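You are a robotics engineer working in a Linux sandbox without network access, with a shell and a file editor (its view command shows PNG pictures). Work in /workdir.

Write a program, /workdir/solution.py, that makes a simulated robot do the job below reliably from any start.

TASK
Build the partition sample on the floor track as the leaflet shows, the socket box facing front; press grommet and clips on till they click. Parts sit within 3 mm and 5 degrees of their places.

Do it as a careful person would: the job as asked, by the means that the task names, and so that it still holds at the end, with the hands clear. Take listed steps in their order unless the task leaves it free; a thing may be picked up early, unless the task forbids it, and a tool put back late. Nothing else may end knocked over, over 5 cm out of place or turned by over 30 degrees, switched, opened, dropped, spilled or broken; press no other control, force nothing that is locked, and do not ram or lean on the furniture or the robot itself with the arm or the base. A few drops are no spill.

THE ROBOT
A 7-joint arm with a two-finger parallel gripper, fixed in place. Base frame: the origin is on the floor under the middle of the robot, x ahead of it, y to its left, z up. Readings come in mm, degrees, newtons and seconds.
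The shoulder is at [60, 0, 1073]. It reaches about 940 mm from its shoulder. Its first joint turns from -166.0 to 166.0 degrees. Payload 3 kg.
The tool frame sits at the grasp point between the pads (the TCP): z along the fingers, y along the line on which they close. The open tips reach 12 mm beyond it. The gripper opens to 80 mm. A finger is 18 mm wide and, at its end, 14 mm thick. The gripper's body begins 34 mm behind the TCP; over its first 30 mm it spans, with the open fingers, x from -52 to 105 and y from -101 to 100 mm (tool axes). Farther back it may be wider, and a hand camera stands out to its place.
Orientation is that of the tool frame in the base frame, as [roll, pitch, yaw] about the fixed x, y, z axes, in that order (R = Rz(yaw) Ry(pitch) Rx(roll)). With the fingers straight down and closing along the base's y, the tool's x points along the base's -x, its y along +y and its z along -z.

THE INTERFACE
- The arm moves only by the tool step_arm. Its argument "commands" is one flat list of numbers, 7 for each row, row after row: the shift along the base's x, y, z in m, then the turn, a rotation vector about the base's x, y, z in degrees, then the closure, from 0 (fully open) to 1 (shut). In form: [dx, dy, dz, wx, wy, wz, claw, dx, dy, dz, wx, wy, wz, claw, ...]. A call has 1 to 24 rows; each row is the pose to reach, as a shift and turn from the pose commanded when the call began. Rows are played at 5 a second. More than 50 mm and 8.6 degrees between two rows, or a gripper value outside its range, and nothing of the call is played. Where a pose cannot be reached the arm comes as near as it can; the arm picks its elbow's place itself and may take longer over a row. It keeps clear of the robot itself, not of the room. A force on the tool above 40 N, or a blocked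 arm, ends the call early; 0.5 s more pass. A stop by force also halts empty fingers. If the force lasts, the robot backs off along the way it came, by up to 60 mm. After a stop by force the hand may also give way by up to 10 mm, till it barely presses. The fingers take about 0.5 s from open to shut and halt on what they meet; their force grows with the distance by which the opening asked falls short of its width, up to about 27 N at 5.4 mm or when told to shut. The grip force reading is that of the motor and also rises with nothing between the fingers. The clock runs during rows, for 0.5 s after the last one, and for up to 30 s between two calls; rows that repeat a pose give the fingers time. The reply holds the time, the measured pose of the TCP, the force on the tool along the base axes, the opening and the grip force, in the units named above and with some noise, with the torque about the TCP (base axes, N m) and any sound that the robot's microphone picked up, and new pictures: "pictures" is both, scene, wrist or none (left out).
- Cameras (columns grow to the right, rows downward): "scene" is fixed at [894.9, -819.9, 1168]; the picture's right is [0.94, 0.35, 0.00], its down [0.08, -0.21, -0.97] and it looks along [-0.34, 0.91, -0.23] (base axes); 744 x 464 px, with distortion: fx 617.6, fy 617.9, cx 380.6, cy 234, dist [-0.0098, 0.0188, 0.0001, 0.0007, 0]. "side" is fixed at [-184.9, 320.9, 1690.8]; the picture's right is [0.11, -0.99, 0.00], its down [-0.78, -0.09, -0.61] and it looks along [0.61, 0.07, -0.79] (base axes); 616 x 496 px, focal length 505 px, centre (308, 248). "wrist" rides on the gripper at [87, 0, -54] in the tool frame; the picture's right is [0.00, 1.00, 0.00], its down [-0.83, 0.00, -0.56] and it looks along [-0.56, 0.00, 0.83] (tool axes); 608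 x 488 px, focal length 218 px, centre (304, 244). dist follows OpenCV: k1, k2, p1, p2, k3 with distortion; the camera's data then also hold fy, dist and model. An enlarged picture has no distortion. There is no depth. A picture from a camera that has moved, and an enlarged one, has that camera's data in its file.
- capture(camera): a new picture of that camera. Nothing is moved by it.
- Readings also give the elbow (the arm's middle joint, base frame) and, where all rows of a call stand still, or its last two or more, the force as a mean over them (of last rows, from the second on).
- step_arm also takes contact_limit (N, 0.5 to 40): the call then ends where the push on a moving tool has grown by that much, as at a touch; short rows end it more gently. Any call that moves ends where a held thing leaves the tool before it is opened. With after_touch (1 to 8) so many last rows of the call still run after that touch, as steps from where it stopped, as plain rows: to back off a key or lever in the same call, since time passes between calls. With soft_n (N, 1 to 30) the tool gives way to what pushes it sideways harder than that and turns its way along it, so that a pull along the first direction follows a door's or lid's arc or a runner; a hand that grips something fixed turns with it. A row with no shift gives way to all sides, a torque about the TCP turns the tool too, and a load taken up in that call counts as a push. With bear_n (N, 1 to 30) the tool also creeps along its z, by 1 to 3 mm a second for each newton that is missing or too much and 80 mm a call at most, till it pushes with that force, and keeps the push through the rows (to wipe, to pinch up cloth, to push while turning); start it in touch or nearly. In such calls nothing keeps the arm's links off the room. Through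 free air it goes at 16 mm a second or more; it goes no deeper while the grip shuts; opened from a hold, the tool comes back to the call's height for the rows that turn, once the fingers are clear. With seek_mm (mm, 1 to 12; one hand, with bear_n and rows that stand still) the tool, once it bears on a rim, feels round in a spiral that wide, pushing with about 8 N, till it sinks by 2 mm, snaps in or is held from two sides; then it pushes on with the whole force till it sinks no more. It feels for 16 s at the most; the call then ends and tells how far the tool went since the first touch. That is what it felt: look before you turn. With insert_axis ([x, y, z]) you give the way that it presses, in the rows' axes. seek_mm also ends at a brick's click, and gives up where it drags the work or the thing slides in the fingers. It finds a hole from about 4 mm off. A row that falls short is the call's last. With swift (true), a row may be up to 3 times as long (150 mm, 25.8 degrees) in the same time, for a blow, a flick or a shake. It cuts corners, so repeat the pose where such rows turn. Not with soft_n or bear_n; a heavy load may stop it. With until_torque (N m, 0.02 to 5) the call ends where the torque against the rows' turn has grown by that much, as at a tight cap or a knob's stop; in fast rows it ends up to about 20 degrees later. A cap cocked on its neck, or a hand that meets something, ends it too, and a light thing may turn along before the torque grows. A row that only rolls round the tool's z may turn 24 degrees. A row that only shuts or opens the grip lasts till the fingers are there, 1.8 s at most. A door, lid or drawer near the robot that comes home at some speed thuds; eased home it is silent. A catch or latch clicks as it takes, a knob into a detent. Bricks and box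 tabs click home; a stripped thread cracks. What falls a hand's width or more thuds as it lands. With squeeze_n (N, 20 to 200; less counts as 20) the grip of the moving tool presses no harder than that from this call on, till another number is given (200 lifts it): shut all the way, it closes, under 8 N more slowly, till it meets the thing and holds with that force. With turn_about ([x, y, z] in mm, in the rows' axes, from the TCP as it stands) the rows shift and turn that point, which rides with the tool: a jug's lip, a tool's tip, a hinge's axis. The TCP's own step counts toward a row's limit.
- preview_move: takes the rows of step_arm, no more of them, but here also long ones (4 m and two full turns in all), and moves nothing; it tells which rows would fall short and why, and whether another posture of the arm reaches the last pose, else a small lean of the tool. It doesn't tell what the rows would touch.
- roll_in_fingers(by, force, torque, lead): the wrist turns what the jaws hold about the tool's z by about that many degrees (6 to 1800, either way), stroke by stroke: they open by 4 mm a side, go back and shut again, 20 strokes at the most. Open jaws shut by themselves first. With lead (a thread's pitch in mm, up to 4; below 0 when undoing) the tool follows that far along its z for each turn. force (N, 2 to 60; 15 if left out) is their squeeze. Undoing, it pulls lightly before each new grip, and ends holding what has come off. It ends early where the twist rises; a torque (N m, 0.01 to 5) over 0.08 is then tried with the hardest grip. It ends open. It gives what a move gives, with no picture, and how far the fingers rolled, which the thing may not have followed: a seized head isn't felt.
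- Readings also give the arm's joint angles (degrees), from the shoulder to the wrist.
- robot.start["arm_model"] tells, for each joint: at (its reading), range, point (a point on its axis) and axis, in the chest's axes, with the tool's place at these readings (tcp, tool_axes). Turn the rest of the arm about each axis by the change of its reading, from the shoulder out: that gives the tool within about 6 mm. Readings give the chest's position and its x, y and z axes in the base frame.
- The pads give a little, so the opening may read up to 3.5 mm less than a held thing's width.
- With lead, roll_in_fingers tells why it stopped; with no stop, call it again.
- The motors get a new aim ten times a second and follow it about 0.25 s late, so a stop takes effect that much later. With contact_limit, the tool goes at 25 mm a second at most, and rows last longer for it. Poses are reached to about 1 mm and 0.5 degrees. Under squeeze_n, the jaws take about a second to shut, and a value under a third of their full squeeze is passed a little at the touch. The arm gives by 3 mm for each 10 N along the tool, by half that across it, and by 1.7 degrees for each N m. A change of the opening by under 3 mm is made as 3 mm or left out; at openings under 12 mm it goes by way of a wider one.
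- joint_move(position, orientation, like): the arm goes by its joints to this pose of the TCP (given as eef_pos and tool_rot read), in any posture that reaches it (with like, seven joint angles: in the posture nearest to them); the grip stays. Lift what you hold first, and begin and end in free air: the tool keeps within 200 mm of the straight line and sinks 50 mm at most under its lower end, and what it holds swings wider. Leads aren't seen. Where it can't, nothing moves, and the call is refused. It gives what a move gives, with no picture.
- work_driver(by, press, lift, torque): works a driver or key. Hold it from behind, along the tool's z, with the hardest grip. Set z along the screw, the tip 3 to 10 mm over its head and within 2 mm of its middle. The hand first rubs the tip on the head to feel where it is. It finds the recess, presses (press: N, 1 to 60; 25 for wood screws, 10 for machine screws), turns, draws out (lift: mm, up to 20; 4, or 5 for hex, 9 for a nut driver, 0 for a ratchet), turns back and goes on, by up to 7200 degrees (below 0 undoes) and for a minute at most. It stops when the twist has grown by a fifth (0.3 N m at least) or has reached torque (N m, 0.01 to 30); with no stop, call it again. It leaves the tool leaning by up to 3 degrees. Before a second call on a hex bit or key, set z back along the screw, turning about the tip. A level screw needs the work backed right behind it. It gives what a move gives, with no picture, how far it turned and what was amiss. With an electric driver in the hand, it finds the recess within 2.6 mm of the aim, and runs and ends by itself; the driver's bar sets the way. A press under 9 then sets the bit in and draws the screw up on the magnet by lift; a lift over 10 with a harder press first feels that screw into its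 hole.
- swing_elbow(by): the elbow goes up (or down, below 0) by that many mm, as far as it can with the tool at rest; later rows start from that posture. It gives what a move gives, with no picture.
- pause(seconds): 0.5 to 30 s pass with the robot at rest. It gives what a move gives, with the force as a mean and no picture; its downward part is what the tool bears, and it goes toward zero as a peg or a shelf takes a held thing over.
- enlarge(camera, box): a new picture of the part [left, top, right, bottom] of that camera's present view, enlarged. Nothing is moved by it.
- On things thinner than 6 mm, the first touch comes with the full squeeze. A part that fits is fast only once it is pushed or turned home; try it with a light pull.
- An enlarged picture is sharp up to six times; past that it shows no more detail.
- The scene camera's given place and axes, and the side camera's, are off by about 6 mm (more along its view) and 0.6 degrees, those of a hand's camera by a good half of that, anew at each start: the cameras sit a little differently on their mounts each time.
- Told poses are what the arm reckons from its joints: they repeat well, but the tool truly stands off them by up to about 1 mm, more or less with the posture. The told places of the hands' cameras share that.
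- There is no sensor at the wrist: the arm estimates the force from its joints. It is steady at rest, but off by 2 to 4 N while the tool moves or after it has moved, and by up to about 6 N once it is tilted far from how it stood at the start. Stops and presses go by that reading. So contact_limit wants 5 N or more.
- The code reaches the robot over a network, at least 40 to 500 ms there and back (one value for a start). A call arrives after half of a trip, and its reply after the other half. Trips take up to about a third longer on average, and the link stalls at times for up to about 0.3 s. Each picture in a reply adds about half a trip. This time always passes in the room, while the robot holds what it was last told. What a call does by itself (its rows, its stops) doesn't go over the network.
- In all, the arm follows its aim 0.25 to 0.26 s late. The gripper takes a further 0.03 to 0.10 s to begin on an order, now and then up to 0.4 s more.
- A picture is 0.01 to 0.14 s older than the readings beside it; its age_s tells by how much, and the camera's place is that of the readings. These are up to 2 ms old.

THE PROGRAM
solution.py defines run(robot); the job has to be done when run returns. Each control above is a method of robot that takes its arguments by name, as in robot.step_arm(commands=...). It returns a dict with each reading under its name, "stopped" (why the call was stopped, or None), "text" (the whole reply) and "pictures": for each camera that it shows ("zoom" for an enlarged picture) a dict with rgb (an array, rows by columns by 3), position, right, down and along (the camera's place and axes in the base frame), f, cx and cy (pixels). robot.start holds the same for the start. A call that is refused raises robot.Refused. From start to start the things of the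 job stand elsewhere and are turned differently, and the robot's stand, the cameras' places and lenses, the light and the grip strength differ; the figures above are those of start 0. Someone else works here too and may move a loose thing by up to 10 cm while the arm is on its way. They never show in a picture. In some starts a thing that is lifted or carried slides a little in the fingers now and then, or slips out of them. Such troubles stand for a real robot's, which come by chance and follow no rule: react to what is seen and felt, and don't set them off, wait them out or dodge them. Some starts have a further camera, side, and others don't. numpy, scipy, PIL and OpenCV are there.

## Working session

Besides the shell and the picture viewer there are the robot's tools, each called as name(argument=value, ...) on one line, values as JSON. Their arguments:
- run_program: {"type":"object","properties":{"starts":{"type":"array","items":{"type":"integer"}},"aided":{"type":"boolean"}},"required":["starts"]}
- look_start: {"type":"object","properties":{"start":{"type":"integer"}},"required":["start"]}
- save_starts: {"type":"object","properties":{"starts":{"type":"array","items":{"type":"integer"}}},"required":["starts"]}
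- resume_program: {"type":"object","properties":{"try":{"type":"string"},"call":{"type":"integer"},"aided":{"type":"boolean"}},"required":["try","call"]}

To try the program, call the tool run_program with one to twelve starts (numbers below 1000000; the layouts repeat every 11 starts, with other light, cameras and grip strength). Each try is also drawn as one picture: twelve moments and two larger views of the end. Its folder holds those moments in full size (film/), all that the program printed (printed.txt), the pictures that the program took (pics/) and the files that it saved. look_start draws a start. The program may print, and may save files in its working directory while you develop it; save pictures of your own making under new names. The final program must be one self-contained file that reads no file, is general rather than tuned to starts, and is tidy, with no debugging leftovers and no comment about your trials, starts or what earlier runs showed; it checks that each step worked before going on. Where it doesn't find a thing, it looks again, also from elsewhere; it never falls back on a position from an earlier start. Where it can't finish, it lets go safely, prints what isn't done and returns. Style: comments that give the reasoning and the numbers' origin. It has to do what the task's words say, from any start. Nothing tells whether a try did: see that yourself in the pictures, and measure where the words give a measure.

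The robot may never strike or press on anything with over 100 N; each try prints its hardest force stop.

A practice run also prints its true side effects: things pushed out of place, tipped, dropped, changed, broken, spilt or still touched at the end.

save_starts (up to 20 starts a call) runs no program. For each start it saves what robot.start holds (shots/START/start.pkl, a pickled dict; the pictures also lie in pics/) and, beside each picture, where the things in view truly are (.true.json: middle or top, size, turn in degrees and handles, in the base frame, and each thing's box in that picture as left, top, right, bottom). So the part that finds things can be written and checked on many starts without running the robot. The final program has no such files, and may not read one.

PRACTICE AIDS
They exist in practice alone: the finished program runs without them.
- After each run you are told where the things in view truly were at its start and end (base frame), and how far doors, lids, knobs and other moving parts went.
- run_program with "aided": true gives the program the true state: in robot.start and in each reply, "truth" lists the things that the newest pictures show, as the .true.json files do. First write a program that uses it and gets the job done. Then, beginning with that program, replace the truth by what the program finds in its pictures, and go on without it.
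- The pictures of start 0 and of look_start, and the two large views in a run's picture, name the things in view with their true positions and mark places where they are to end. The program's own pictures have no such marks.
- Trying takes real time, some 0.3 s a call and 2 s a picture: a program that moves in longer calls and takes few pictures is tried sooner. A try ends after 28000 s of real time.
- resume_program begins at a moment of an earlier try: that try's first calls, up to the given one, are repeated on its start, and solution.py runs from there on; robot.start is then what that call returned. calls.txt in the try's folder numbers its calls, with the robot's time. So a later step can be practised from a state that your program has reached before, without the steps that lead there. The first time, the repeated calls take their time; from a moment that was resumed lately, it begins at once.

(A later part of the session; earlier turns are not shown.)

```bash
cd /workdir && cat src/a_head.py src/b_shape.py src/c_parts.py
```

```text
"""Builds the partition sample as its leaflet shows."""
import collections
import contextlib
import functools
import itertools

import cv2
import numpy as np
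from scipy import ndimage
from scipy.spatial import ConvexHull
from scipy.spatial.transform import Rotation

# ---------------------------------------------------------------------------
# Poses: 4 x 4 matrices, millimetres and degrees.
# ---------------------------------------------------------------------------


def shift(x=0.0, y=0.0, z=0.0):
    T = np.eye(4)
    T[:3, 3] = x, y, z
    return T


def turn(axis, angle):
    T = np.eye(4)
    T[:3, :3] = Rotation.from_euler(axis, angle, degrees=True).as_matrix()
    return T


def twist(six):
    """The pose of a shift and a rotation vector (radians)."""
    T = shift(*six[:3])
    T[:3, :3] = Rotation.from_rotvec(six[3:6]).as_matrix()
    return T


def untwist(T):
    return np.r_[T[:3, 3], Rotation.from_matrix(T[:3, :3]).as_rotvec()]


def inv(T):
    out = np.eye(4)
    out[:3, :3] = T[:3, :3].T
    out[:3, 3] = -T[:3, :3].T @ T[:3, 3]
    return out


def moved(pose, axes, move):
    """A pose after a move given in other axes. It is squared up, as rounding errors would multiply."""
    return twist(untwist(pose @ axes @ move @ inv(axes)))


def apply(T, points):
    return np.asarray(points, float) @ T[:3, :3].T + T[:3, 3]


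def apart(A, B):
    """Distance and angle between two poses."""
    six = untwist(inv(A) @ B)
    return np.linalg.norm(six[:3]), np.degrees(np.linalg.norm(six[3:]))


def between(A, B, share):
    """The pose that share of the straight way from A to B."""
    T = A @ twist(np.r_[0, 0, 0, untwist(inv(A) @ B)[3:] * share])
    T[:3, 3] = A[:3, 3] + (B[:3, 3] - A[:3, 3]) * share
    return T


def straight(start, end, step):
    """Poses that lead straight to end, step mm and as many degrees (6 at the most) apart; none if it is there."""
    way, angle = apart(start, end)
    n = int(np.ceil(max(way / step, angle / min(6, step)) - 1e-3))
    return [between(start, end, (i + 1) / n) for i in range(n)]


def heading(vector):
    return np.degrees(np.arctan2(vector[1], vector[0]))


def unit(v):
    return v / (np.linalg.norm(v, axis=-1, keepdims=True) + 1e-12)


# ---------------------------------------------------------------------------
# Shapes: convex solids (for hiding and for collisions) and the edges that a
# camera can see on them.
# ---------------------------------------------------------------------------


def block(xs, ys, zs):
    return np.array(list(itertools.product(xs, ys, zs)), float)


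def drum(radius, zs, x=0.0, y=0.0):
    a = np.radians(np.arange(0, 360, 22.5))
    return np.array([(x + radius * c, y + radius * s, z)
                     for z in zs for c, s in zip(np.cos(a), np.sin(a))])


def both(value):
    return -value, value


def path(points, closed=False):
    """The straight edges that join these points in turn."""
    points = list(points)
    return list(zip(points, points[1:] + points[:1] if closed else points[1:]))


def frame(xs, ys, z):
    """The four edges of a level rectangle."""
    return path([(xs[0], ys[0], z), (xs[1], ys[0], z), (xs[1], ys[1], z), (xs[0], ys[1], z)], True)


def posts(corners, zs):
    return [((x, y, zs[0]), (x, y, zs[1])) for x, y in corners]


def cage(xs, ys, zs):
    """The twelve edges of a block."""
    return frame(xs, ys, zs[0]) + frame(xs, ys, zs[1]) + posts(itertools.product(xs, ys), zs)


class Shape:
    """solids: corner lists; lines: pairs of ends; rings: (x, y, z, radius), level;
    tubes: (x, y, radius, low, high), upright, of which only the outline shows."""

    def __init__(self, solids, lines=(), rings=(), tubes=(), spacing=3.0, trim=1.5):
        self.solids, self.tubes, self.spacing = solids, tubes, spacing
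        self.faces = [np.unique(ConvexHull(s).equations.round(6), axis=0) for s in solids]
        self.corners = np.vstack(solids)
        self.low, self.high = self.corners.min(0), self.corners.max(0)
        self.middle = (self.low + self.high) / 2
        self.radius = np.linalg.norm(self.corners - self.middle, axis=1).max()
        self.inner = np.vstack([share * solid + (1 - share) * solid.mean(0) for solid in solids for share in (0.4, 0.8)])
        marks = [np.zeros((0, 7))]
        for a, b in np.array(lines, float):
            length = np.linalg.norm(b - a)
            n = max(1, int((length - 2 * trim) / spacing))
            at = trim + (np.arange(n) + 0.5) / n * (length - 2 * trim)
            marks.append(np.c_[a + np.outer(at, unit(b - a)), np.tile(unit(b - a), (n, 1)), np.full(n, len(marks))])
        for x, y, z, r in rings:
            a = np.linspace(0, 2 * np.pi, max(12, int(4 * np.pi * r / spacing)), endpoint=False)
            marks.append(np.c_[x + r * np.cos(a), y + r * np.sin(a), z + 0 * a,
                               -np.sin(a), np.cos(a), 0 * a, np.full(len(a), len(marks))])
        self.marks = np.vstack(marks)

    def hull(self):
        return Shape([self.corners])

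    def core(self):
        return Shape([self.middle + 0.8 * (self.corners - self.middle)])

    def skeleton(self):
        """Points along the solids' edges: two convex bodies can only meet at one of these."""
        points = []
        for solid in self.solids:
            hull = ConvexHull(solid)
            for face, corners in enumerate(hull.simplices):
                for k, other in enumerate(hull.neighbors[face]):
                    if other > face and hull.equations[face, :3] @ hull.equations[other, :3] < 0.999:
                        a, b = solid[np.delete(corners, k)]
                        length = np.linalg.norm(b - a)
                        points.append(np.linspace(a, b, 2 + int(length / max(4, length / 24))))
        return np.unique(np.vstack(points).round(2), axis=0)

    def edges(self, eye):
        """Points on the edges and their directions, for an eye at this place in the shape's frame."""
        marks = [self.marks]
        for x, y, r, low, high in self.tubes:
            far = np.hypot(eye[0] - x, eye[1] - y)
            z = np.arange(low + 1, high - 0.9, self.spacing / 2)
            for a in both(np.arccos(r / far)) if far > 1.5 * r else ():
                a += np.arctan2(eye[1] - y, eye[0] - x)
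                marks.append(np.c_[np.tile([x + r * np.cos(a), y + r * np.sin(a)], (len(z), 1)), z,
                                   np.tile([0, 0, 1, 0], (len(z), 1))])
        marks = np.vstack(marks)
        return marks[:, :3], marks[:, 3:6], marks[:, 6]

    def cut(self, eye, points, grow):
        """Where each ray from the eye (0) through a point (1) first meets the shape; inf if never."""
        rays = points - eye
        first = np.full(len(points), np.inf)
        for faces in self.faces:
            start = faces[:, :3] @ eye + faces[:, 3] - grow
            slope = rays @ faces[:, :3].T
            at = -start / np.where(np.abs(slope) < 1e-9, 1e-9, slope)
            enter = np.where(slope < -1e-9, at, 0).max(1)
            leave = np.where(slope >= -1e-9, at, np.inf).min(1)
            first = np.where(enter < leave, np.minimum(first, enter), first)
        return first

    def faces_eye(self, eye, points):
        """Which of the shape's own points show. The edges of a face that is seen at under
        2 degrees (0.5 mm in 15) don't count: they run into the outline and would be matched with it."""
        seen = self.cut(eye, points, -0.12) >= 1
        seen[seen] = (1 - self.cut(eye, points[seen], 0.5)) * np.linalg.norm(points[seen] - eye, axis=1) < 15
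        return seen

    def gap(self, points):
        """How far each point lies outside the shape (a little low near corners)."""
        return np.min([(points @ f[:, :3].T + f[:, 3]).max(1) for f in self.faces], axis=0)


class Thing:
    """A shape at a pose in the base frame, or in the tool's frame while it is held."""

    def __init__(self, shape, pose, held=False):
        self.shape, self.pose, self.held = shape, pose, held

    def pose_in(self, view):
        return view.tool @ self.pose if self.held else self.pose

    @property
    def middle(self):
        return apply(self.pose, self.shape.middle)


def clearance(things, others, enough=30.0):
    """The smallest gap between two sets of things, enough at the most; it is negative
    where they overlap, and not worked out any further below -4."""
    least = enough
    for a, b in itertools.product(things, others):
        if least < -4:
            break
        if np.linalg.norm(a.middle - b.middle) > a.shape.radius + b.shape.radius + least:
            continue
        for one, two in ((a, b), (b, a)):
            points = apply(inv(two.pose) @ one.pose, one.shape.skeleton)
            points = points[((points > two.shape.low - least) & (points < two.shape.high + least)).all(1)]
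            if len(points):
                least = min(least, two.shape.gap(points).min())
    return least


def lowest(things):
    return min(apply(t.pose, t.shape.corners)[:, 2].min() for t in things)


# The hand in the tool's frame: the data sheet's figures, rounded outward.
PALM = Shape([
    np.vstack([block(both(21), both(102), [-34]), block(both(32), both(102), [-108])]),
    block((-53, -25), both(18), (-84, -42)),
    block((-46, 46), (-90, 46), (-260, -108)),
    block((-20, 45), (40, 105), (-125, -75))])
CAMERA = Shape([block((74, 113), both(22), (-88, -48)),
                np.vstack([block([28], both(8), (-103, -87)), block([80], both(8), (-84, -68))])])


@functools.lru_cache(maxsize=None)
def fingers(width):
    solids = []
    for side in both(1):
        def ys(inner, outer):
            return side * (width / 2 + inner), side * (width / 2 + outer)
        solids += [block(both(9), ys(0, 14), (-6, 12)),
                   np.vstack([block(both(9), ys(5, 14), [-6]), block(both(10.5), ys(11, 25), [-23])]),
                   block(both(10.5), ys(10, 25), (-34, -23))]
    return Shape(solids)


def hand_at(tool, width):
    return [Thing(shape, tool) for shape in (fingers(round(width)), PALM, CAMERA)]


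# ---------------------------------------------------------------------------
# The kit. Sizes were measured on enlarged pictures of the parts. Each shape has
# its origin in the middle of its foot and stands as it does in the finished
# sample: x along the track to the right, y to the back, z up.
# ---------------------------------------------------------------------------

PLATE = 18.0             # thickness of the floor track's plate; the sample's origin is on top of it
SHELF = 8.0              # the rack and the holder carry their parts this high over the bench


def make_base():
    solids = [block(both(165), both(70), (-PLATE, 0)), block(both(131), both(25), (0, 2))]
    lines = frame(both(165), both(70), 0)
    for s in both(1):
        solids += [
            block(both(131), (s * 24.8, s * 26.4), (0, 28)),                       # the track's flange
            np.vstack([block(both(132), (s * 40.2, s * 50.2), (0, 16)),            # the board's rail
                       block(both(132), (s * 42.8, s * 47.8), [20])]),
            np.vstack([block((s * 18.1, s * 92.9), both(24.8), (2, 17)),           # the block of a bay
                       block((s * 20, s * 91), both(24.8), [20])]),
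            block((s * 129.1, s * 132), both(24.8), (2, 21))]                      # the track's end
        solids += [block((s * 132, s * 141), (t * 26.5, t * 50.2), (0, 22)) for t in both(1)]
        lines += [((-130, s * y, 20), (130, s * y, 20)) for y in (42.8, 47.8)]
        lines += [((s * x, -23, z), (s * x, 23, z)) for x, z in ((18.1, 17), (20, 20), (91, 20), (92.9, 17))]
    screws = [(x, y, 0.8, 3.9) for x in both(154) for y in both(59)]
    return Shape(solids, lines, screws, spacing=4)


def make_leaflet():
    """An A3 sheet that leans back."""
    sheet = np.array([(-210, -96.5, 0), (210, -96.5, 0), (210, 48, 265), (-210, 48, 265)])
    return Shape([np.vstack([sheet, sheet + (0, 2, 0)])], path(sheet, True), spacing=6)


def make_rack():
    """A plate with three posts at each end, which leave two slots for the boards."""
    bodies = [(both(90), both(55), (0, SHELF))]
    bodies += [((s * 60, s * 80), ys, (SHELF, 30)) for s in both(1) for ys in ((-52, -39.5), both(25), (39.5, 52))]
    return Shape([block(*body) for body in bodies], [edge for xs, ys, zs in bodies for edge in frame(xs, ys, zs[1])])


def make_stud():
    """A channel that opens toward +x."""
    x, y, lip, t, top = 17.5, 24, 17, 1.5, 130
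    solids = [block((-x, t - x), both(y), (0, top))]
    for s in both(1):
        solids += [block(both(x), (s * y, s * (y - t)), (0, top)), block((x - t, x), (s * y, s * lip), (0, top))]
    outer = [(x, lip), (x, y), (-x, y), (-x, -y), (x, -y), (x, -lip)]
    inner = [(x - t, lip), (x - t, y - t), (t - x, y - t), (t - x, t - y), (x - t, t - y), (x - t, -lip)]
    lines = posts(outer + [inner[0], inner[-1]], (0, top))
    for outline, z in itertools.product((outer, inner), (0, top)):
        lines += path((a, b, z) for a, b in outline)
    return Shape(solids, lines, spacing=2.5, trim=1)


def make_box():
    """Open toward -y, with the conduit's collar on top."""
    body = both(37), both(23.5), (0, 72)
    return Shape([block(*body), drum(14.1, (72, 85))], cage(*body), [(0, 0, 85, 14.1)], [(0, 0, 14.1, 72, 85)])


def make_wool():
    """Its edges are rounded, so they show a little inside its size."""
    body = both(36), both(22.5), (0, 105.5)
    return Shape([block(*body)], cage(*body), trim=6)


def make_head():
    """A channel that opens downward, with capped ends, the grommet's hole and two pins for the clips."""
    x, y, top = 131, 26.5, 27
    solids = [block(both(x), both(y), (top - 2, top))] + [drum(2.5, (top, 34), at) for at in both(100)]
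    for s in both(1):
        solids += [block(both(x), (s * y, s * (y - 1.6)), (0, top)), block((s * x, s * (x - 1.6)), both(y), (12, top))]
    lines = frame(both(x), both(y), top) + posts(itertools.product(both(x), both(y)), (0, top))
    lines += [((-x, s, 0), (x, s, 0)) for s in both(y)]
    return Shape(solids, lines, [(55.5, 0, z, 13.1) for z in (top, top - 2)] + [(at, 0, top, 2.5) for at in both(100)])


def make_grommet():
    rings = [(0, 0, z, r) for z, r in ((16, 17.5), (16, 13), (7, 17.5), (0, 13))]
    return Shape([drum(17.5, (7, 16)), drum(13, (0, 7))], (), rings, [(0, 0, 17.5, 7, 16), (0, 0, 13, 0, 7)], spacing=2)


def make_conduit():
    rings = [(0, 0, z, r) for z in (0, 90) for r in (10, 7.9)]
    return Shape([drum(10, (0, 90))], (), rings, [(0, 0, 10, 0, 90)])


def make_board(window):
    xs, ys, zs = both(131), both(6.25), (0, 134)
    solids, lines = [block(xs, ys, zs)], cage(xs, ys, zs)
    if window:
        solids = [block(x, ys, z) for x, z in (((-131, 21), zs), ((21, 90), (0, 29)), ((21, 90), (91, 134)), ((90, 131), zs))]
        lines += [edge for y in ys for edge in path([(21, y, 29), (90, y, 29), (90, y, 91), (21, y, 91)], True)]
    return Shape(solids, lines, spacing=4)


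def make_clip():
    """A bridge across the partition; its legs taper at their ends."""
    x, y, inner, back, top = 11, 44.6, 40.4, 20, 31
    solids = [block(both(x), both(y), (back, top))]
    outline = [(-y, 0), (-y, top), (y, top), (y, 0), (y - 1, 0), (inner, 8), (inner, back),
               (-inner, back), (-inner, 8), (1 - y, 0)]
    lines = [((-x, a, b), (x, a, b)) for a, b in outline[:4]]
    for s in both(1):
        solids.append(np.vstack([block(both(x), (s * y, s * inner), (8, back)),
                                 block(both(x), (s * y, s * (y - 1)), [0])]))
        lines += [edge for edge in path(((s * x, a, b) for a, b in outline), True)
                  if np.linalg.norm(np.subtract(*edge)) > 3]
    return Shape(solids, lines, [(0, 0, top, 3.1)], spacing=2, trim=1)


# Two parallel faces that the pads can take: they close along the y of axes; xs and zs bound the
# faces. A round one may be turned about the part's z. cost says how much worse it is than the best.
Pinch = collections.namedtuple('Pinch', 'axes width xs zs cost round', defaults=(0.0, False))
ALONG_X, ALONG_Y, ALONG_Z = turn('z', 90), np.eye(4), turn('x', 90)


class Kind:
    """A sort of part. twins: the turns about its middle that leave it the same. rests: the turns
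    with which it lies still on the bench. heft: how much a grip off its middle matters. stub: how much
    of its height is a stub on top (or below, under 0), which its outline hardly shows.
    perches: turns with which it can be stood up to take it anew, and those from which to let it go.
    colour: the logarithms of red and blue over green, and of green, less those of the bench."""

    def __init__(self, name, shape, colour, pinches=(), twins=(), rests=(), heft=1.0, stub=0.0, perches=()):
        self.name, self.shape, self.colour, self.pinches = name, shape, colour, pinches
        self.heft, self.stub, self.perches = heft, stub, list(perches)
        middle = shift(*shape.middle)
        self.twins = [np.eye(4)] + [middle @ twin @ inv(middle) for twin in twins]
        self.rests = [np.eye(4)] + list(rests)
        # The same, but telling twins apart: they differ for a hand that holds the part.
        turns = [rest @ twin for rest in self.rests for twin in self.twins]
        self.lies = list({tuple(turned[2, :3].round(2) + 0.0): turned for turned in turns[::-1]}.values())

    def lookalikes(self):
        """The square turns about its middle that leave its outline much the same, one of each set of twins."""
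        size = self.shape.high - self.shape.low - (0, 0, abs(self.stub))
        middle, found = shift(*self.shape.middle) @ shift(z=-self.stub / 2), []
        for vector in sorted(Rotation.create_group('O').as_rotvec(), key=np.linalg.norm):
            way = middle @ twist(np.r_[0, 0, 0, vector]) @ inv(middle)
            if np.abs(np.abs(way[:3, :3] @ size) - size).max() < 15 and all(
                    apart(way @ twin, other)[1] > 5 for twin in self.twins for other in found):
                found.append(way)
        return found

    def resting(self, turned):
        """The pose of a part so turned that touches z = 0 from above, its middle over the origin."""
        pose = turned @ shift(*-self.shape.middle)
        return shift(z=-apply(pose, self.shape.corners)[:, 2].min()) @ pose


HALF_X, HALF_Y, HALF_Z = (turn(axis, 180) for axis in 'xyz')
SPINS = [turn('z', angle) for angle in range(30, 360, 30)]
BASE = Kind('floor track', make_base(), None, twins=[HALF_Z])
LEAFLET = Kind('leaflet', make_leaflet(), (-0.07, 0.12, 0.45))
PROP = Shape([np.vstack([LEAFLET.shape.corners, block(both(210), [96.5], [0])])])           # the room behind it
HOLDER = Kind("conduit's holder", Shape([block(both(28), both(28), (0, 26))], cage(both(28), both(28), (0, 26))), None)
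RACK = Kind('rack', make_rack(), None, twins=[HALF_Z])
SLOTS = [shift(0, y, SHELF) for y in both(32)]           # where boards stand in it
STUD = Kind('stud', make_stud(), (-0.05, 0.06, 0.0),
            [Pinch(ALONG_Y, 48, both(17.5), (0, 130))]
            + [Pinch(ALONG_X, 35, lip, (0, 130), 1.0) for lip in ((17, 24), (-24, -17))],
            [HALF_X], [turn('y', 90), turn('y', -90), turn('x', 90)])
WOOL = Kind('wool', make_wool(), (0.01, -0.23, 0.1),
            [Pinch(ALONG_Y, 46, both(34), (2, 105)), Pinch(ALONG_X, 73, both(21), (2, 105), 2.0)],
            [HALF_X, HALF_Y, HALF_Z], [turn('x', 90), turn('y', 90)], 0.5)
BOX = Kind('box', make_box(), (-0.52, 0.62, -0.3),
           [Pinch(ALONG_Y, 47, both(37), (68.5, 72)), Pinch(ALONG_X, 74, both(23.5), (0, 72), 2.5),
            Pinch(ALONG_Y, 28.2, both(4), (72, 85), 2.5, True)],
           [], [turn('x', 90), turn('x', -90), turn('y', 90), turn('y', -90)], stub=13)
# On end, the head track tips over its web at 3 degrees. It is let go leaning that way, so as not to rock into it.
HEAD = Kind('head track', make_head(), (-0.09, 0.14, 0.4),
            [Pinch(ALONG_Y, 53, both(131), (0, 27))]
            + [Pinch(shift(z=13.5) @ ALONG_Z, 27, both(90), flange, 2.0) for flange in ((23, 26.5), (-26.5, -23))],
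            [], [turn('x', 90), turn('x', -90), HALF_X], 2.0, 7,
            [(turn('y', 90 * s), [turn('y', 91.2 * s)]) for s in both(1)])
GROMMET = Kind('grommet', make_grommet(), (-0.09, 0.14, -0.55),
               [Pinch(ALONG_Y, 35, both(5), (7, 16), 0.0, True)], SPINS, [HALF_X, turn('x', 90)], stub=-7)
CONDUIT = Kind('conduit', make_conduit(), (-0.05, 0.09, 0.25), [Pinch(ALONG_Y, 20, both(5), (0, 90), 0.0, True)],
               SPINS + [HALF_X] + [HALF_X @ spin for spin in SPINS], [turn('x', 90)], 0.5)
# A board on its face is too wide for the jaws, but the green one can be taken beside its window.
GREEN = Kind('green board', make_board(True), (-0.33, 0.05, -0.15),
             [Pinch(ALONG_Y, 12.5, both(131), (92, 134)), Pinch(shift(110.5) @ ALONG_X, 41, both(6.25), (29, 91), 5.0)],
             [], [turn('x', 90), turn('x', -90)], 2.0)
PINK = Kind('pink board', make_board(False), (0.17, 0.16, -0.15),
            [Pinch(ALONG_Y, 12.5, both(131), (92, 134))], heft=2.0)
BOARDS, ROUND = (GREEN, PINK), (GROMMET, CONDUIT)
CLIP = Kind('clip', make_clip(), (0.38, -0.54, 0.1),
            [Pinch(ALONG_X, 22, both(44.6), (20, 31)), Pinch(shift(z=25.5) @ ALONG_Z, 11, both(11), both(40))]
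            + [Pinch(shift(y=y), 4.2, both(11), (3, 20), 1.0) for y in both(42.5)],
            [HALF_Z], [turn('y', 90), HALF_Y], 0.2)

# The leaflet's steps, in its order. entry: how far above its place a part first meets the sample.
# guides: the parts that it has to fit between or onto, and along: in which of x and y they bind it.
# loose: how far above its place the fingers let go of it, as there is no room for them lower down.
Place = collections.namedtuple('Place', 'name kind pose entry guides along loose clicks',
                               defaults=((), (1, 1), 0.0, False))
STUDS = 'left stud', 'middle stud', 'right stud'
PLACES = [
    Place('left stud', STUD, shift(-111, 0, 2), 26),
    Place('middle stud', STUD, shift(0, 0, 2), 26),
    Place('right stud', STUD, shift(111, 0, 2) @ HALF_Z, 26),
    Place('wool', WOOL, shift(-55.5, 0, 20), 112, STUDS[:2], (1, 0)),
    Place('socket box', BOX, shift(55.5, 0, 20), 112, STUDS[1:], (1, 0)),
    Place('head track', HEAD, shift(0, 0, 107), 25, STUDS[::2]),
    Place('grommet', GROMMET, shift(55.5, 0, 127), 7, ['head track'], loose=2, clicks=True),
    Place('conduit', CONDUIT, shift(55.5, 0, 92), 51, ['grommet']),
    Place('green board', GREEN, shift(0, -33.3, 0), 24, loose=14),
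    Place('pink board', PINK, shift(0, 33.3, 0), 24, loose=14),
    Place('left clip', CLIP, shift(-100, 0, 114), 20, ['head track'], loose=5, clicks=True),
    Place('right clip', CLIP, shift(100, 0, 114), 20, ['head track'], loose=5, clicks=True)]
PLACE = {place.name: place for place in PLACES}


class Part(Thing):
    def __init__(self, kind, pose):
        super().__init__(kind.shape, pose)
        self.kind = kind
```

```bash
cd /workdir && cat src/d_view.py src/e_find.py
```

```text
# ---------------------------------------------------------------------------
# Seeing: a shape's edges are laid over the pictures and moved till they match.
# ---------------------------------------------------------------------------


def camera_of(picture):
    pose = shift(*picture['position'])
    axes = np.array([picture[k] for k in ('right', 'down', 'along')]).T
    pose[:3, :3] = Rotation.from_matrix(axes).as_matrix()
    return pose


class Mount:
    """How the hand camera truly sits against its told pose: a shift and a rotation vector."""

    def __init__(self):
        self.six = np.zeros(6)
        self.spread = np.r_[[4.0] * 3, [np.radians(0.4)] * 3]     # from the data sheet
        self.tint = np.zeros(3)         # the bench's colour in its pictures


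class View:
    """One picture by the hand camera, with the tool's pose and the opening at that time."""

    def __init__(self, picture, mount, tool, width):
        self.rgb = np.ascontiguousarray(picture['rgb'])
        self.f, self.centre = picture['f'], np.array([picture['cx'], picture['cy']])
        self.told = camera_of(picture)
        self.mount, self.tool, self.width = mount, tool, width
        self.nudge = np.zeros(3)        # how far the arm truly stood off its reckoning
        self.hand = hand_at(tool, width)[:2]

    def image(self):
        """The logarithm makes an edge in shadow count like one in the light."""
        return np.log(self.rgb.astype(np.float32) + 25)

    def grain(self):
        """The picture's noise, as the typical slope left after smoothing."""
        slope = np.diff(cv2.GaussianBlur(self.image, (0, 0), 1.2), axis=1)
        return float(np.median(np.linalg.norm(slope, axis=2)))

    @property
    def camera(self):
        return shift(*self.nudge) @ self.told @ twist(self.mount.six)

    def project(self, points):
        """Pixel places (0, 0 is the middle of the first pixel) and depths."""
        local = apply(inv(self.camera), points)
        depth = local[..., 2]
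        return self.centre - 0.5 + self.f * local[..., :2] / np.maximum(depth, 1e-3)[..., None], depth

    def inside(self, pixels, margin=2):
        rows, columns = self.rgb.shape[:2]
        return ((pixels >= margin) & (pixels <= (columns - 1 - margin, rows - 1 - margin))).all(-1)

    def shows(self, points, things):
        """Which of these points are in the picture and hidden neither by things nor by the hand."""
        pixels, depth = self.project(points)
        seen = (depth > 20) & self.inside(pixels, 4)
        seen[seen] = ~self.hidden(points[seen], things, -0.3)
        seen[seen] = ~self.hidden(points[seen], self.hand, 1.5)
        return seen

    def hidden(self, points, things, grow):
        """Which points have one of these things between them and the camera."""
        eye = self.camera[:3, 3]
        out = np.zeros(len(points), bool)
        rays = unit(points - eye)
        for thing in things if len(points) else ():
            pose = thing.pose_in(self)
            to = apply(pose, thing.shape.middle) - eye
            near = (np.linalg.norm(np.cross(rays, to), axis=1) < thing.shape.radius + abs(grow)) & ~out
            if near.any():
                back = inv(pose)
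                out[near] = thing.shape.cut(apply(back, eye), apply(back, points[near]), grow) < 1
        return out


def read(image, pixels):
    """The picture's values at these places (rows by columns by 2), interpolated."""
    pixels = pixels.astype(np.float32)
    return cv2.remap(image, pixels[..., 0], pixels[..., 1], cv2.INTER_LINEAR, borderMode=cv2.BORDER_REPLICATE)


class Trace:
    """The picture's edges that lie within reach (mm) of a thing's own edges, looked for across them."""

    def __init__(self, thing, view, others, reach):
        self.thing, self.view = thing, view
        pose = thing.pose_in(view)
        eye = apply(inv(pose), view.camera[:3, 3])
        local, along, line = thing.shape.edges(eye)
        points = apply(pose, local)
        pixels, depth = view.project(points)
        tangent = view.project(apply(pose, local + along))[0] - pixels
        scale = view.f / np.maximum(depth, 1)
        # An edge that points at the camera has no direction in the picture.
        keep = np.linalg.norm(tangent, axis=1) > 0.2 * scale
        keep[keep] = view.shows(points[keep], [])
        keep[keep] = thing.shape.faces_eye(eye, local[keep])
        self.offered = int(keep.sum())
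        keep[keep] = ~view.hidden(points[keep], [o for o in others if o is not thing], -0.3)
        self.local, self.line, self.pixels, self.scale = local[keep], line[keep], pixels[keep], scale[keep]
        self.count = int(keep.sum())
        if not self.count:
            return
        tangent = unit(tangent[keep])
        self.normal = tangent[:, ::-1] * (-1, 1)
        half = int(np.clip(reach * np.median(self.scale), 2, 80)) + 3
        across = np.arange(-half, half + 1.0)
        profile = np.mean([read(view.image, (self.pixels + step * tangent)[:, None]
                                + across[:, None] * self.normal[:, None]) for step in range(-3, 4)], axis=0)
        # The logarithm tells an edge's strength, but would put its place too far on the dark side.
        strength, slope = (np.linalg.norm(ndimage.gaussian_filter1d(values, 0.9, axis=1, order=1), axis=2)
                           for values in (profile, np.exp(profile)))
        left, mid, right = slope[:, :-2], slope[:, 1:-1], slope[:, 2:]
        floor = max(0.008, 2.2 * view.grain)
        strength = strength[:, 1:-1] * ((mid > left) & (mid >= right) & (strength[:, 1:-1] > floor))
        place = across[1:-1] + 0.5 * (left - right) / np.minimum(left - 2 * mid + right, -1e-9)
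        best = np.argsort(-strength, axis=1)[:, :4 + half // 8]
        strength = np.take_along_axis(strength, best, 1)
        self.offsets = np.take_along_axis(place, best, 1)
        self.trust = strength ** 2 / (strength ** 2 + (2 * floor) ** 2)

    def match(self, slack):
        """For each point: the miss (mm) to the likeliest edge, its weight, and the point in the camera's frame."""
        view = self.view
        seen = apply(inv(view.camera) @ self.thing.pose_in(view), self.local)
        pixels = view.centre - 0.5 + view.f * seen[:, :2] / seen[:, 2:]
        misses = (self.offsets - ((pixels - self.pixels) * self.normal).sum(1)[:, None]) / self.scale[:, None]
        slack = np.maximum(slack, 0.8 / self.scale)[:, None]
        weights = self.trust * np.exp(-0.5 * np.minimum((misses / slack) ** 2, 60))
        best = weights.argmax(1)[:, None]
        return np.take_along_axis(misses, best, 1)[:, 0], np.take_along_axis(weights, best, 1)[:, 0], seen

    def slopes(self, seen):
        """How a shift of each point, in the camera's frame, moves it across its edge."""
        return np.c_[self.normal, -(self.normal * seen[:, :2]).sum(1) / seen[:, 2]]


Agreement = collections.namedtuple('Agreement', 'share count offered')


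def agreement(thing, views, others=(), slack=0.5):
    """The share of a thing's visible edges that the pictures bear out, how many points
    were judged, and how many would have been without the others in the way."""
    traces = [Trace(thing, view, others, 2 * slack) for view in views]
    count = sum(t.count for t in traces)
    share = float(sum(t.match(slack)[1].sum() for t in traces if t.count)) / max(count, 1)
    return Agreement(share, count, sum(t.offered for t in traces))


def search(thing, axes, moves, views, others=(), reach=15.0, slack=0.8):
    """Tries many moves of a thing at once (poses in axes) and makes the best, or among equals the shortest."""
    score = -0.002 * np.linalg.norm(moves[:, :3, 3], axis=1)
    for view in views:
        trace = Trace(thing, view, others, reach)
        some = np.arange(0, trace.count, 1 + trace.count // 150)
        if not trace.count:
            continue
        poses = inv(view.camera) @ thing.pose_in(view) @ axes @ moves @ inv(axes)
        seen = trace.local[some] @ poses[:, :3, :3].transpose(0, 2, 1) + poses[:, None, :3, 3]
        pixels = view.centre - 0.5 + view.f * seen[..., :2] / np.maximum(seen[..., 2:], 1)
        across = ((pixels - trace.pixels[some]) * trace.normal[some]).sum(-1)
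        misses = (trace.offsets[some] - across[..., None]) / trace.scale[some, None] / slack
        score += (trace.trust[some] / (1 + misses ** 2)).max(-1).mean(-1)
    thing.pose = moved(thing.pose, axes, moves[np.argmax(score)])


def fit(jobs, views, others=(), slacks=(2.0, 1.0, 0.5, 0.25), mount=None, wobble=0.0):
    """Moves things till their edges lie on those in the pictures.

    jobs: (thing, frame, spread): the thing may shift along and turn about the axes of frame
    (given in the thing's own), by about spread (three mm, three degrees).
    With mount, the camera's seat is fitted too; wobble (mm) lets each view stand off its told place."""
    spread = [np.r_[s[:3], np.radians(s[3:])] for _, _, s in jobs]
    spread = np.concatenate(spread + [mount.spread if mount else np.zeros(6), np.full(3 * len(views), wobble)])
    stiffness = 1 / np.maximum(spread, 1e-7) ** 2
    state = np.zeros(len(spread))
    seat = 6 * len(jobs)
    if mount:
        state[seat:seat + 6] = mount.six
    if wobble:
        state[seat + 6:] = np.concatenate([v.nudge for v in views])
    for slack in slacks:
        traces = [(j, k, Trace(job[0], v, others, 2.5 * slack))
                  for j, job in enumerate(jobs) for k, v in enumerate(views)]
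        for _ in range(4):
            if wobble:       # a view that stands far off was matched wrongly and must not drag the others
                stiffness[seat + 6:] = 1 / (wobble ** 2 + np.repeat([v.nudge @ v.nudge / 3 for v in views], 3))
            normal, pull = np.diag(stiffness), -stiffness * state
            for j, k, trace in traces:
                if not trace.count:
                    continue
                thing, axes, _ = jobs[j]
                miss, weight, seen = trace.match(slack)
                slope = trace.slopes(seen)
                camera = trace.view.camera
                own = slope @ (inv(camera) @ thing.pose_in(trace.view) @ axes)[:3, :3]
                rows = np.c_[own, np.cross(apply(inv(axes), trace.local), own),
                             -slope, -np.cross(seen, slope), -(slope @ camera[:3, :3].T) * (not thing.held)]
                index = np.r_[6 * j + np.arange(6), seat + np.arange(6), seat + 6 + 3 * k + np.arange(3)]
                # Neighbouring points share their errors: about 15 mm of edge make one measurement.
                weight = weight * thing.shape.spacing / 15 / np.maximum(0.5 * slack, 0.4 / trace.scale) ** 2
                normal[np.ix_(index, index)] += rows.T @ (rows * weight[:, None])
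                pull[index] += rows.T @ (weight * miss)
            step = np.linalg.solve(normal, pull)
            state += step
            for j, (thing, axes, _) in enumerate(jobs):
                thing.pose = moved(thing.pose, axes, twist(step[6 * j:6 * j + 6]))
            if mount:
                mount.six = state[seat:seat + 6].copy()
            for k, view in enumerate(views if wobble else ()):
                view.nudge = state[seat + 6 + 3 * k:][:3].copy()


# ---------------------------------------------------------------------------
# Finding a part without knowing where it is. The pictures are laid flat at the
# height of its top edges, where they agree only on what really is that high.
# ---------------------------------------------------------------------------

DIRECTIONS = 12


def streak(angle):
    """A filter for edges that run this way: a slope across them, a mean along them."""
    y, x = np.mgrid[-4:5, -4:5]
    along, across = x * np.cos(angle) + y * np.sin(angle), y * np.cos(angle) - x * np.sin(angle)
    kernel = across * np.exp(-0.5 * (across / 0.8) ** 2 - 0.5 * (along / 2) ** 2)
    return (kernel / (kernel * across).sum()).astype(np.float32)


STREAKS = [streak(np.pi * k / DIRECTIONS) for k in range(DIRECTIONS)]


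def streaks(image):
    """For each direction, how clearly (0 to 1) an edge runs that way. A speck has edges every way, which cancel."""
    slopes = [cv2.filter2D(image, -1, kernel) for kernel in STREAKS]
    slopes = np.sqrt([np.einsum('ijk,ijk->ij', s, s) for s in slopes])
    slopes = np.maximum(0, slopes - np.roll(slopes, DIRECTIONS // 2, 0) - 0.008)
    return slopes / (slopes + 0.04)


def edge_maps(views, things, grid, cell):
    """For each direction, how clearly (0 to 255) the views show an edge at each point of a level grid."""
    total = np.zeros((DIRECTIONS,) + grid.shape[:2], np.float32)
    count = np.full(grid.shape[:2], 0.4, np.float32)        # so that what only one view shows counts less
    for view in views:
        coarse = grid[::4, ::4]
        seen = view.shows(coarse.reshape(-1, 3), things).reshape(coarse.shape[:2])
        seen = seen.repeat(4, 0).repeat(4, 1)[:len(grid), :grid.shape[1]]
        if seen.sum() < 100:
            continue
        part = ndimage.find_objects(seen.astype(int))[0]
        pixels, depth = view.project(grid[part])
        blur = 0.4 * cell * view.f / np.median(depth[seen[part]])
        for k, edges in enumerate(streaks(read(cv2.GaussianBlur(view.image, (0, 0), max(blur, 0.3)), pixels))):
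            total[k][part] += cv2.dilate(edges, np.ones((3, 3))) * seen[part]
        count[part] += seen[part]
    return (255 * total / count).astype(np.uint8)


def stencil(shape, rest):
    """The level edges of a shape at rest that show from above: points, and their directions (radians)."""
    eye = apply(inv(rest), (0, 0, 3000))
    local, along, _ = shape.edges(eye)
    points, along = apply(rest, local), along @ rest[:3, :3].T
    keep = (shape.cut(eye, local, -0.12) >= 1) & (np.abs(along[:, 2]) < 0.2)
    points, along = points[keep], along[keep]
    points[:, 2] = 3 * np.round((points[:, 2] - points[:, 2].max()) / 3) + points[:, 2].max()
    heights, counts = np.unique(points[:, 2], return_counts=True)
    keep = np.flatnonzero(np.isin(points[:, 2], heights[counts > 0.3 * counts.max()]))
    keep = keep[np.linspace(0, len(keep) - 1, min(len(keep), 56)).astype(int)]
    return points[keep], np.arctan2(along[keep, 1], along[keep, 0])


def scan(shape, rest, views, things, floor, half, most):
    """The poses at which a shape best matches the views. It rests on the level pose floor,
    within half (x, y) of its origin, turned any way."""
    points, angles = stencil(shape, rest)
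    radius = np.linalg.norm(points[:, :2], axis=1).max()
    cell = np.clip(radius / 55, 1.6, 4)
    rim = int(radius / cell) + 2
    nx, ny = (int(h / cell) for h in half)
    xs, ys = np.meshgrid(np.arange(-nx - rim, nx + rim + 1) * cell, np.arange(-ny - rim, ny + rim + 1) * cell)
    maps = {z: edge_maps(views, things, apply(floor, np.dstack([xs, ys, z + 0 * xs])), cell) for z in set(points[:, 2])}
    best = np.zeros((2 * ny + 1, 2 * nx + 1), np.uint16)
    best_yaw = np.zeros(best.shape)
    for yaw in np.linspace(0, 360, max(48, int(np.pi * radius / cell)), endpoint=False):
        cells = np.round(apply(turn('z', yaw), points)[:, :2] / cell).astype(int) + rim
        ways = np.round((angles + np.radians(yaw)) * DIRECTIONS / np.pi).astype(int) % DIRECTIONS
        score = np.zeros_like(best)
        for (x, y), way, z in zip(cells, ways, points[:, 2]):
            score += maps[z][way, y:y + 2 * ny + 1, x:x + 2 * nx + 1]
        best_yaw[score > best] = yaw
        np.maximum(best, score, out=best)
    peaks = np.argwhere((best == ndimage.maximum_filter(best, 7)) & (best > 10 * len(points)))
    peaks = peaks[np.argsort(-best[tuple(peaks.T)].astype(int))[:most]]
    return [floor @ shift((x - nx) * cell, (y - ny) * cell) @ turn('z', best_yaw[y, x]) @ rest for y, x in peaks]


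def hues(values, mount):
    """A picture's values in the terms of Kind.colour."""
    return (values - mount.tint) @ np.array([[1, 0, 0], [-1, -1, 1], [0, 1, 0]])


def colours(points, views, things):
    """The colours that the views show at these points."""
    found = [np.zeros((0, 3))]
    for view in views:
        seen = points[view.shows(points, things)]
        if len(seen):
            found.append(hues(read(view.image, view.project(seen)[0][None])[0], view.mount))
    return np.vstack(found)


def resemblance(seen, colour):
    """1 for the same colour. Shade changes the brightness much, and a strong colour more than a pale one."""
    hue = 0.07 + 0.22 * np.hypot(*colour[:2])
    return np.exp(-0.5 * (((seen - colour) / (hue, hue, 0.45)) ** 2).sum(-1))


def likeness(part, views, others):
    """The share of a part's outline that is filled with its own colour."""
    if part.kind.colour is None:
        return 1.0
    seen = colours(apply(part.pose, part.shape.inner), views, [o for o in others if o is not part])
    return float(resemblance(seen, part.kind.colour).sum() / (len(seen) + 1))


def worth(part, views, others, slack=0.7):
    """How well the views bear a part out. Where it is nearly hidden, chance can match what is left."""
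    share, count, offered = agreement(part, views, others, slack)
    return share * min(1, count / (0.3 * offered + 15)) * min(1, 0.4 + 2 * likeness(part, views, others))


# Chance matches score under the first figure, a part that is there mostly over the second.
DOUBTFUL, SURE = 0.42, 0.6


def level_axes(thing):
    """The room's axes at a thing's middle, in its own frame."""
    return inv(thing.pose) @ shift(*thing.middle)


def seat(part, views, others, reach=4.0):
    """Fits a part that stands on something level, within reach (mm) of where it is thought to be."""
    steps = np.linspace(-reach, reach, 9)
    moves = np.array([shift(x, y) @ turn('z', np.degrees(arc / part.shape.radius))
                      for x, y, arc in block(steps, steps, steps)])
    search(part, level_axes(part), moves, views, others, 2 * reach, reach / 5)
    fit([(part, level_axes(part), (2, 2, 0.3, 0.02, 0.02, 2))], views, others, (1.2, 0.8, 0.4))


def locate(part, views, others):
    """Fits a part that may sit on something, askew or too high; False if the views don't bear it out."""
    others = [other for other in others if other is not part]
    tips = np.degrees(np.linspace(-14, 14, 15) / max(part.shape.radius, 40))     # its ends by 14 mm either way
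    moves = np.array([shift(z=lift) @ turn('xy', (a, b)) for lift, a, b in block(range(0, 25, 2), tips, tips)])
    options = [Thing(part.shape, shift(z=lift) @ part.pose) for lift in (0, 0, 0, 5, 10, 20)]
    search(options[0], np.eye(4), moves, views, others, 30, 1.5)
    for k, option in enumerate(options):
        fit([(option, level_axes(option), (3, 3, 3, 3, 3, 3))], views, others, (6, 4)[:2 * (k > 1)] + (2, 1, 0.5, 0.25))
    # A board's foot, hidden by its rail, would otherwise settle on the rail's edges and cut through it.
    shares = [agreement(option, views, others, 0.7).share - 0.002 * apart(part.pose, option.pose)[0] for option in options]
    cuts = np.array([np.clip(-clearance([option], others, 0), 1.5, 4) for option in options])
    shares -= 0.1 * (cuts - cuts.min())
    part.pose = options[np.argmax(shares)].pose
    return max(shares) > DOUBTFUL + 0.05


def has_slid(part, views, others):
    """A long part that has been moved along itself, by up to 100 mm, still matches with its sides."""
    axis, others = np.eye(3)[np.argmax(part.shape.high - part.shape.low)], [o for o in others if o is not part]
    if abs(part.pose[2, :3] @ axis) > 0.5:
        return False
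    seen = (agreement(Thing(part.shape, part.pose @ shift(*way * axis)), views, others, 1.0) for way in range(-100, 101, 2))
    merits = [count * (share - DOUBTFUL) for share, count, _ in seen]
    trace('slide', part.kind.name, '%.0f %.0f' % (merits[50], max(merits[:49] + merits[52:]))) if max(merits[:49] + merits[52:]) > merits[50] else 0  # DEV
    return max(merits) > 1.15 * merits[50] + 10


def lugs_show(box, views, others):
    """Only the brass lugs in its open face tell a box's front; they are yellow where its back is blue."""
    seen = colours(apply(box.pose, block(both(30.5), [-23.5], (37, 40, 43))), views, others + [box])
    return np.clip((0.3 - seen[:, 1]) / 0.2, -1, 1).sum() / 4


def turn_right_way(part, views, others):
    """Most parts look nearly the same turned end for end. Picks the way that fits, and says
    by how much it is better: 2 and more is clear."""
    ways = [Thing(part.shape, pose) for pose in (part.pose, moved(part.pose, level_axes(part), HALF_Z))]
    if part.kind is PINK or any(apart(part.pose @ twin, ways[1].pose)[1] < 5 for twin in part.kind.twins):
        return np.inf
    if part.kind is BOX:
        lead = lugs_show(ways[0], views, others) - lugs_show(ways[1], views, others)
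    else:
        scores = [agreement(way, views, others, 0.7) for way in ways]
        lead = (scores[0].share - scores[1].share) * np.sqrt(scores[0].count)
    part.pose = ways[int(lead < 0)].pose
    return abs(lead)


def is_new(part, things):
    """False for a part that would share its edges with a known one of its kind."""
    alike = [Thing(t.shape.core, t.pose) for t in things if t.shape is part.shape]
    return clearance([Thing(part.shape.hull, part.pose)], alike, 0) >= 0


def has_room(part, things):
    return clearance([part], things, -4) >= -4 and is_new(part, things)


def hunt(kind, rests, views, things, floor, half, wanted=1):
    """Parts of a kind that the views seem to show clear of the known things, the surest first."""
    hopes = []
    for rest in rests:
        parts = (Part(kind, pose) for pose in scan(kind.shape, rest, views, things, floor, half, 300))
        parts = (part for part in parts if likeness(part, views, things) > 0.08 and has_room(part, things))
        hopes += [(worth(part, views, things, 1.5), part) for part in itertools.islice(parts, 20 + 10 * wanted)]
    hopes = [part for _, part in sorted(hopes, key=lambda hope: -hope[0])[:2 + 3 * wanted]]
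    for part in hopes:
        seat(part, views, things, max(5, part.shape.radius / 16))
        turn_right_way(part, views, things)
        seat(part, views, things)
    found = []
    for score, part in sorted([(worth(part, views, things), part) for part in hopes], key=lambda hope: -hope[0]):
        if has_room(part, things + found):
            trace('hunt', kind.name, '%.2f' % score, part.middle, 'like %.2f' % likeness(part, views, things))  # DEV
            if score > DOUBTFUL:
                found.append(part)
    return found


NUDGES = np.array([shift(*way) for way in block(np.arange(-12, 13, 1.5), np.arange(-12, 13, 1.5), range(-12, 13, 4))])


def calibrate(base, views, others, mount, height=None):
    """Fits the camera's seat, and the floor track with it; height is the plate's, if it has been felt.
    The track has many parallel edges, so each view is first matched by itself; then they are drawn together."""
    views = [view for view in views if agreement(base, [view], others).count > 200]
    base.pose = shift(z=(height or base.pose[2, 3]) - base.pose[2, 3]) @ base.pose
    job = base, np.eye(4), (8, 8, 0.02 if height else 8, 0.005, 0.005, 3)
    for _ in range(2):
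        for view in views:
            alone = Thing(base.shape, base.pose)
            search(alone, np.eye(4), NUDGES, [view], others, 16, 1.2)
            view.nudge = view.nudge + base.pose[:3, 3] - alone.pose[:3, 3]
        fit([job], views, others, (1.5, 1), mount, 4)
        fit([job], views, others, (1, 0.7), mount, 1)
        for view in views:
            view.nudge = np.zeros(3)
        fit([job], views, others, (3, 2, 1, 0.5, 0.25), mount, 0.4)


def turn_to_front(base, views, others):
    """The plate is the same at both sides but for the word FRONT, which makes its patch uneven."""
    word = block(np.arange(-26, 26, 1.3), (-64, -61.5, -59), [0.2])
    ways = [base.pose, base.pose @ HALF_Z]
    patches = [[colours(apply(way, word), [view], others + [base])[:, 2] for view in views] for way in ways]
    uneven = [np.median([patch.std() for patch in side if len(patch) > 80] or [0.08]) for side in patches]
    trace('front', uneven)  # DEV
    base.pose = ways[int(np.argmax(uneven))]
```

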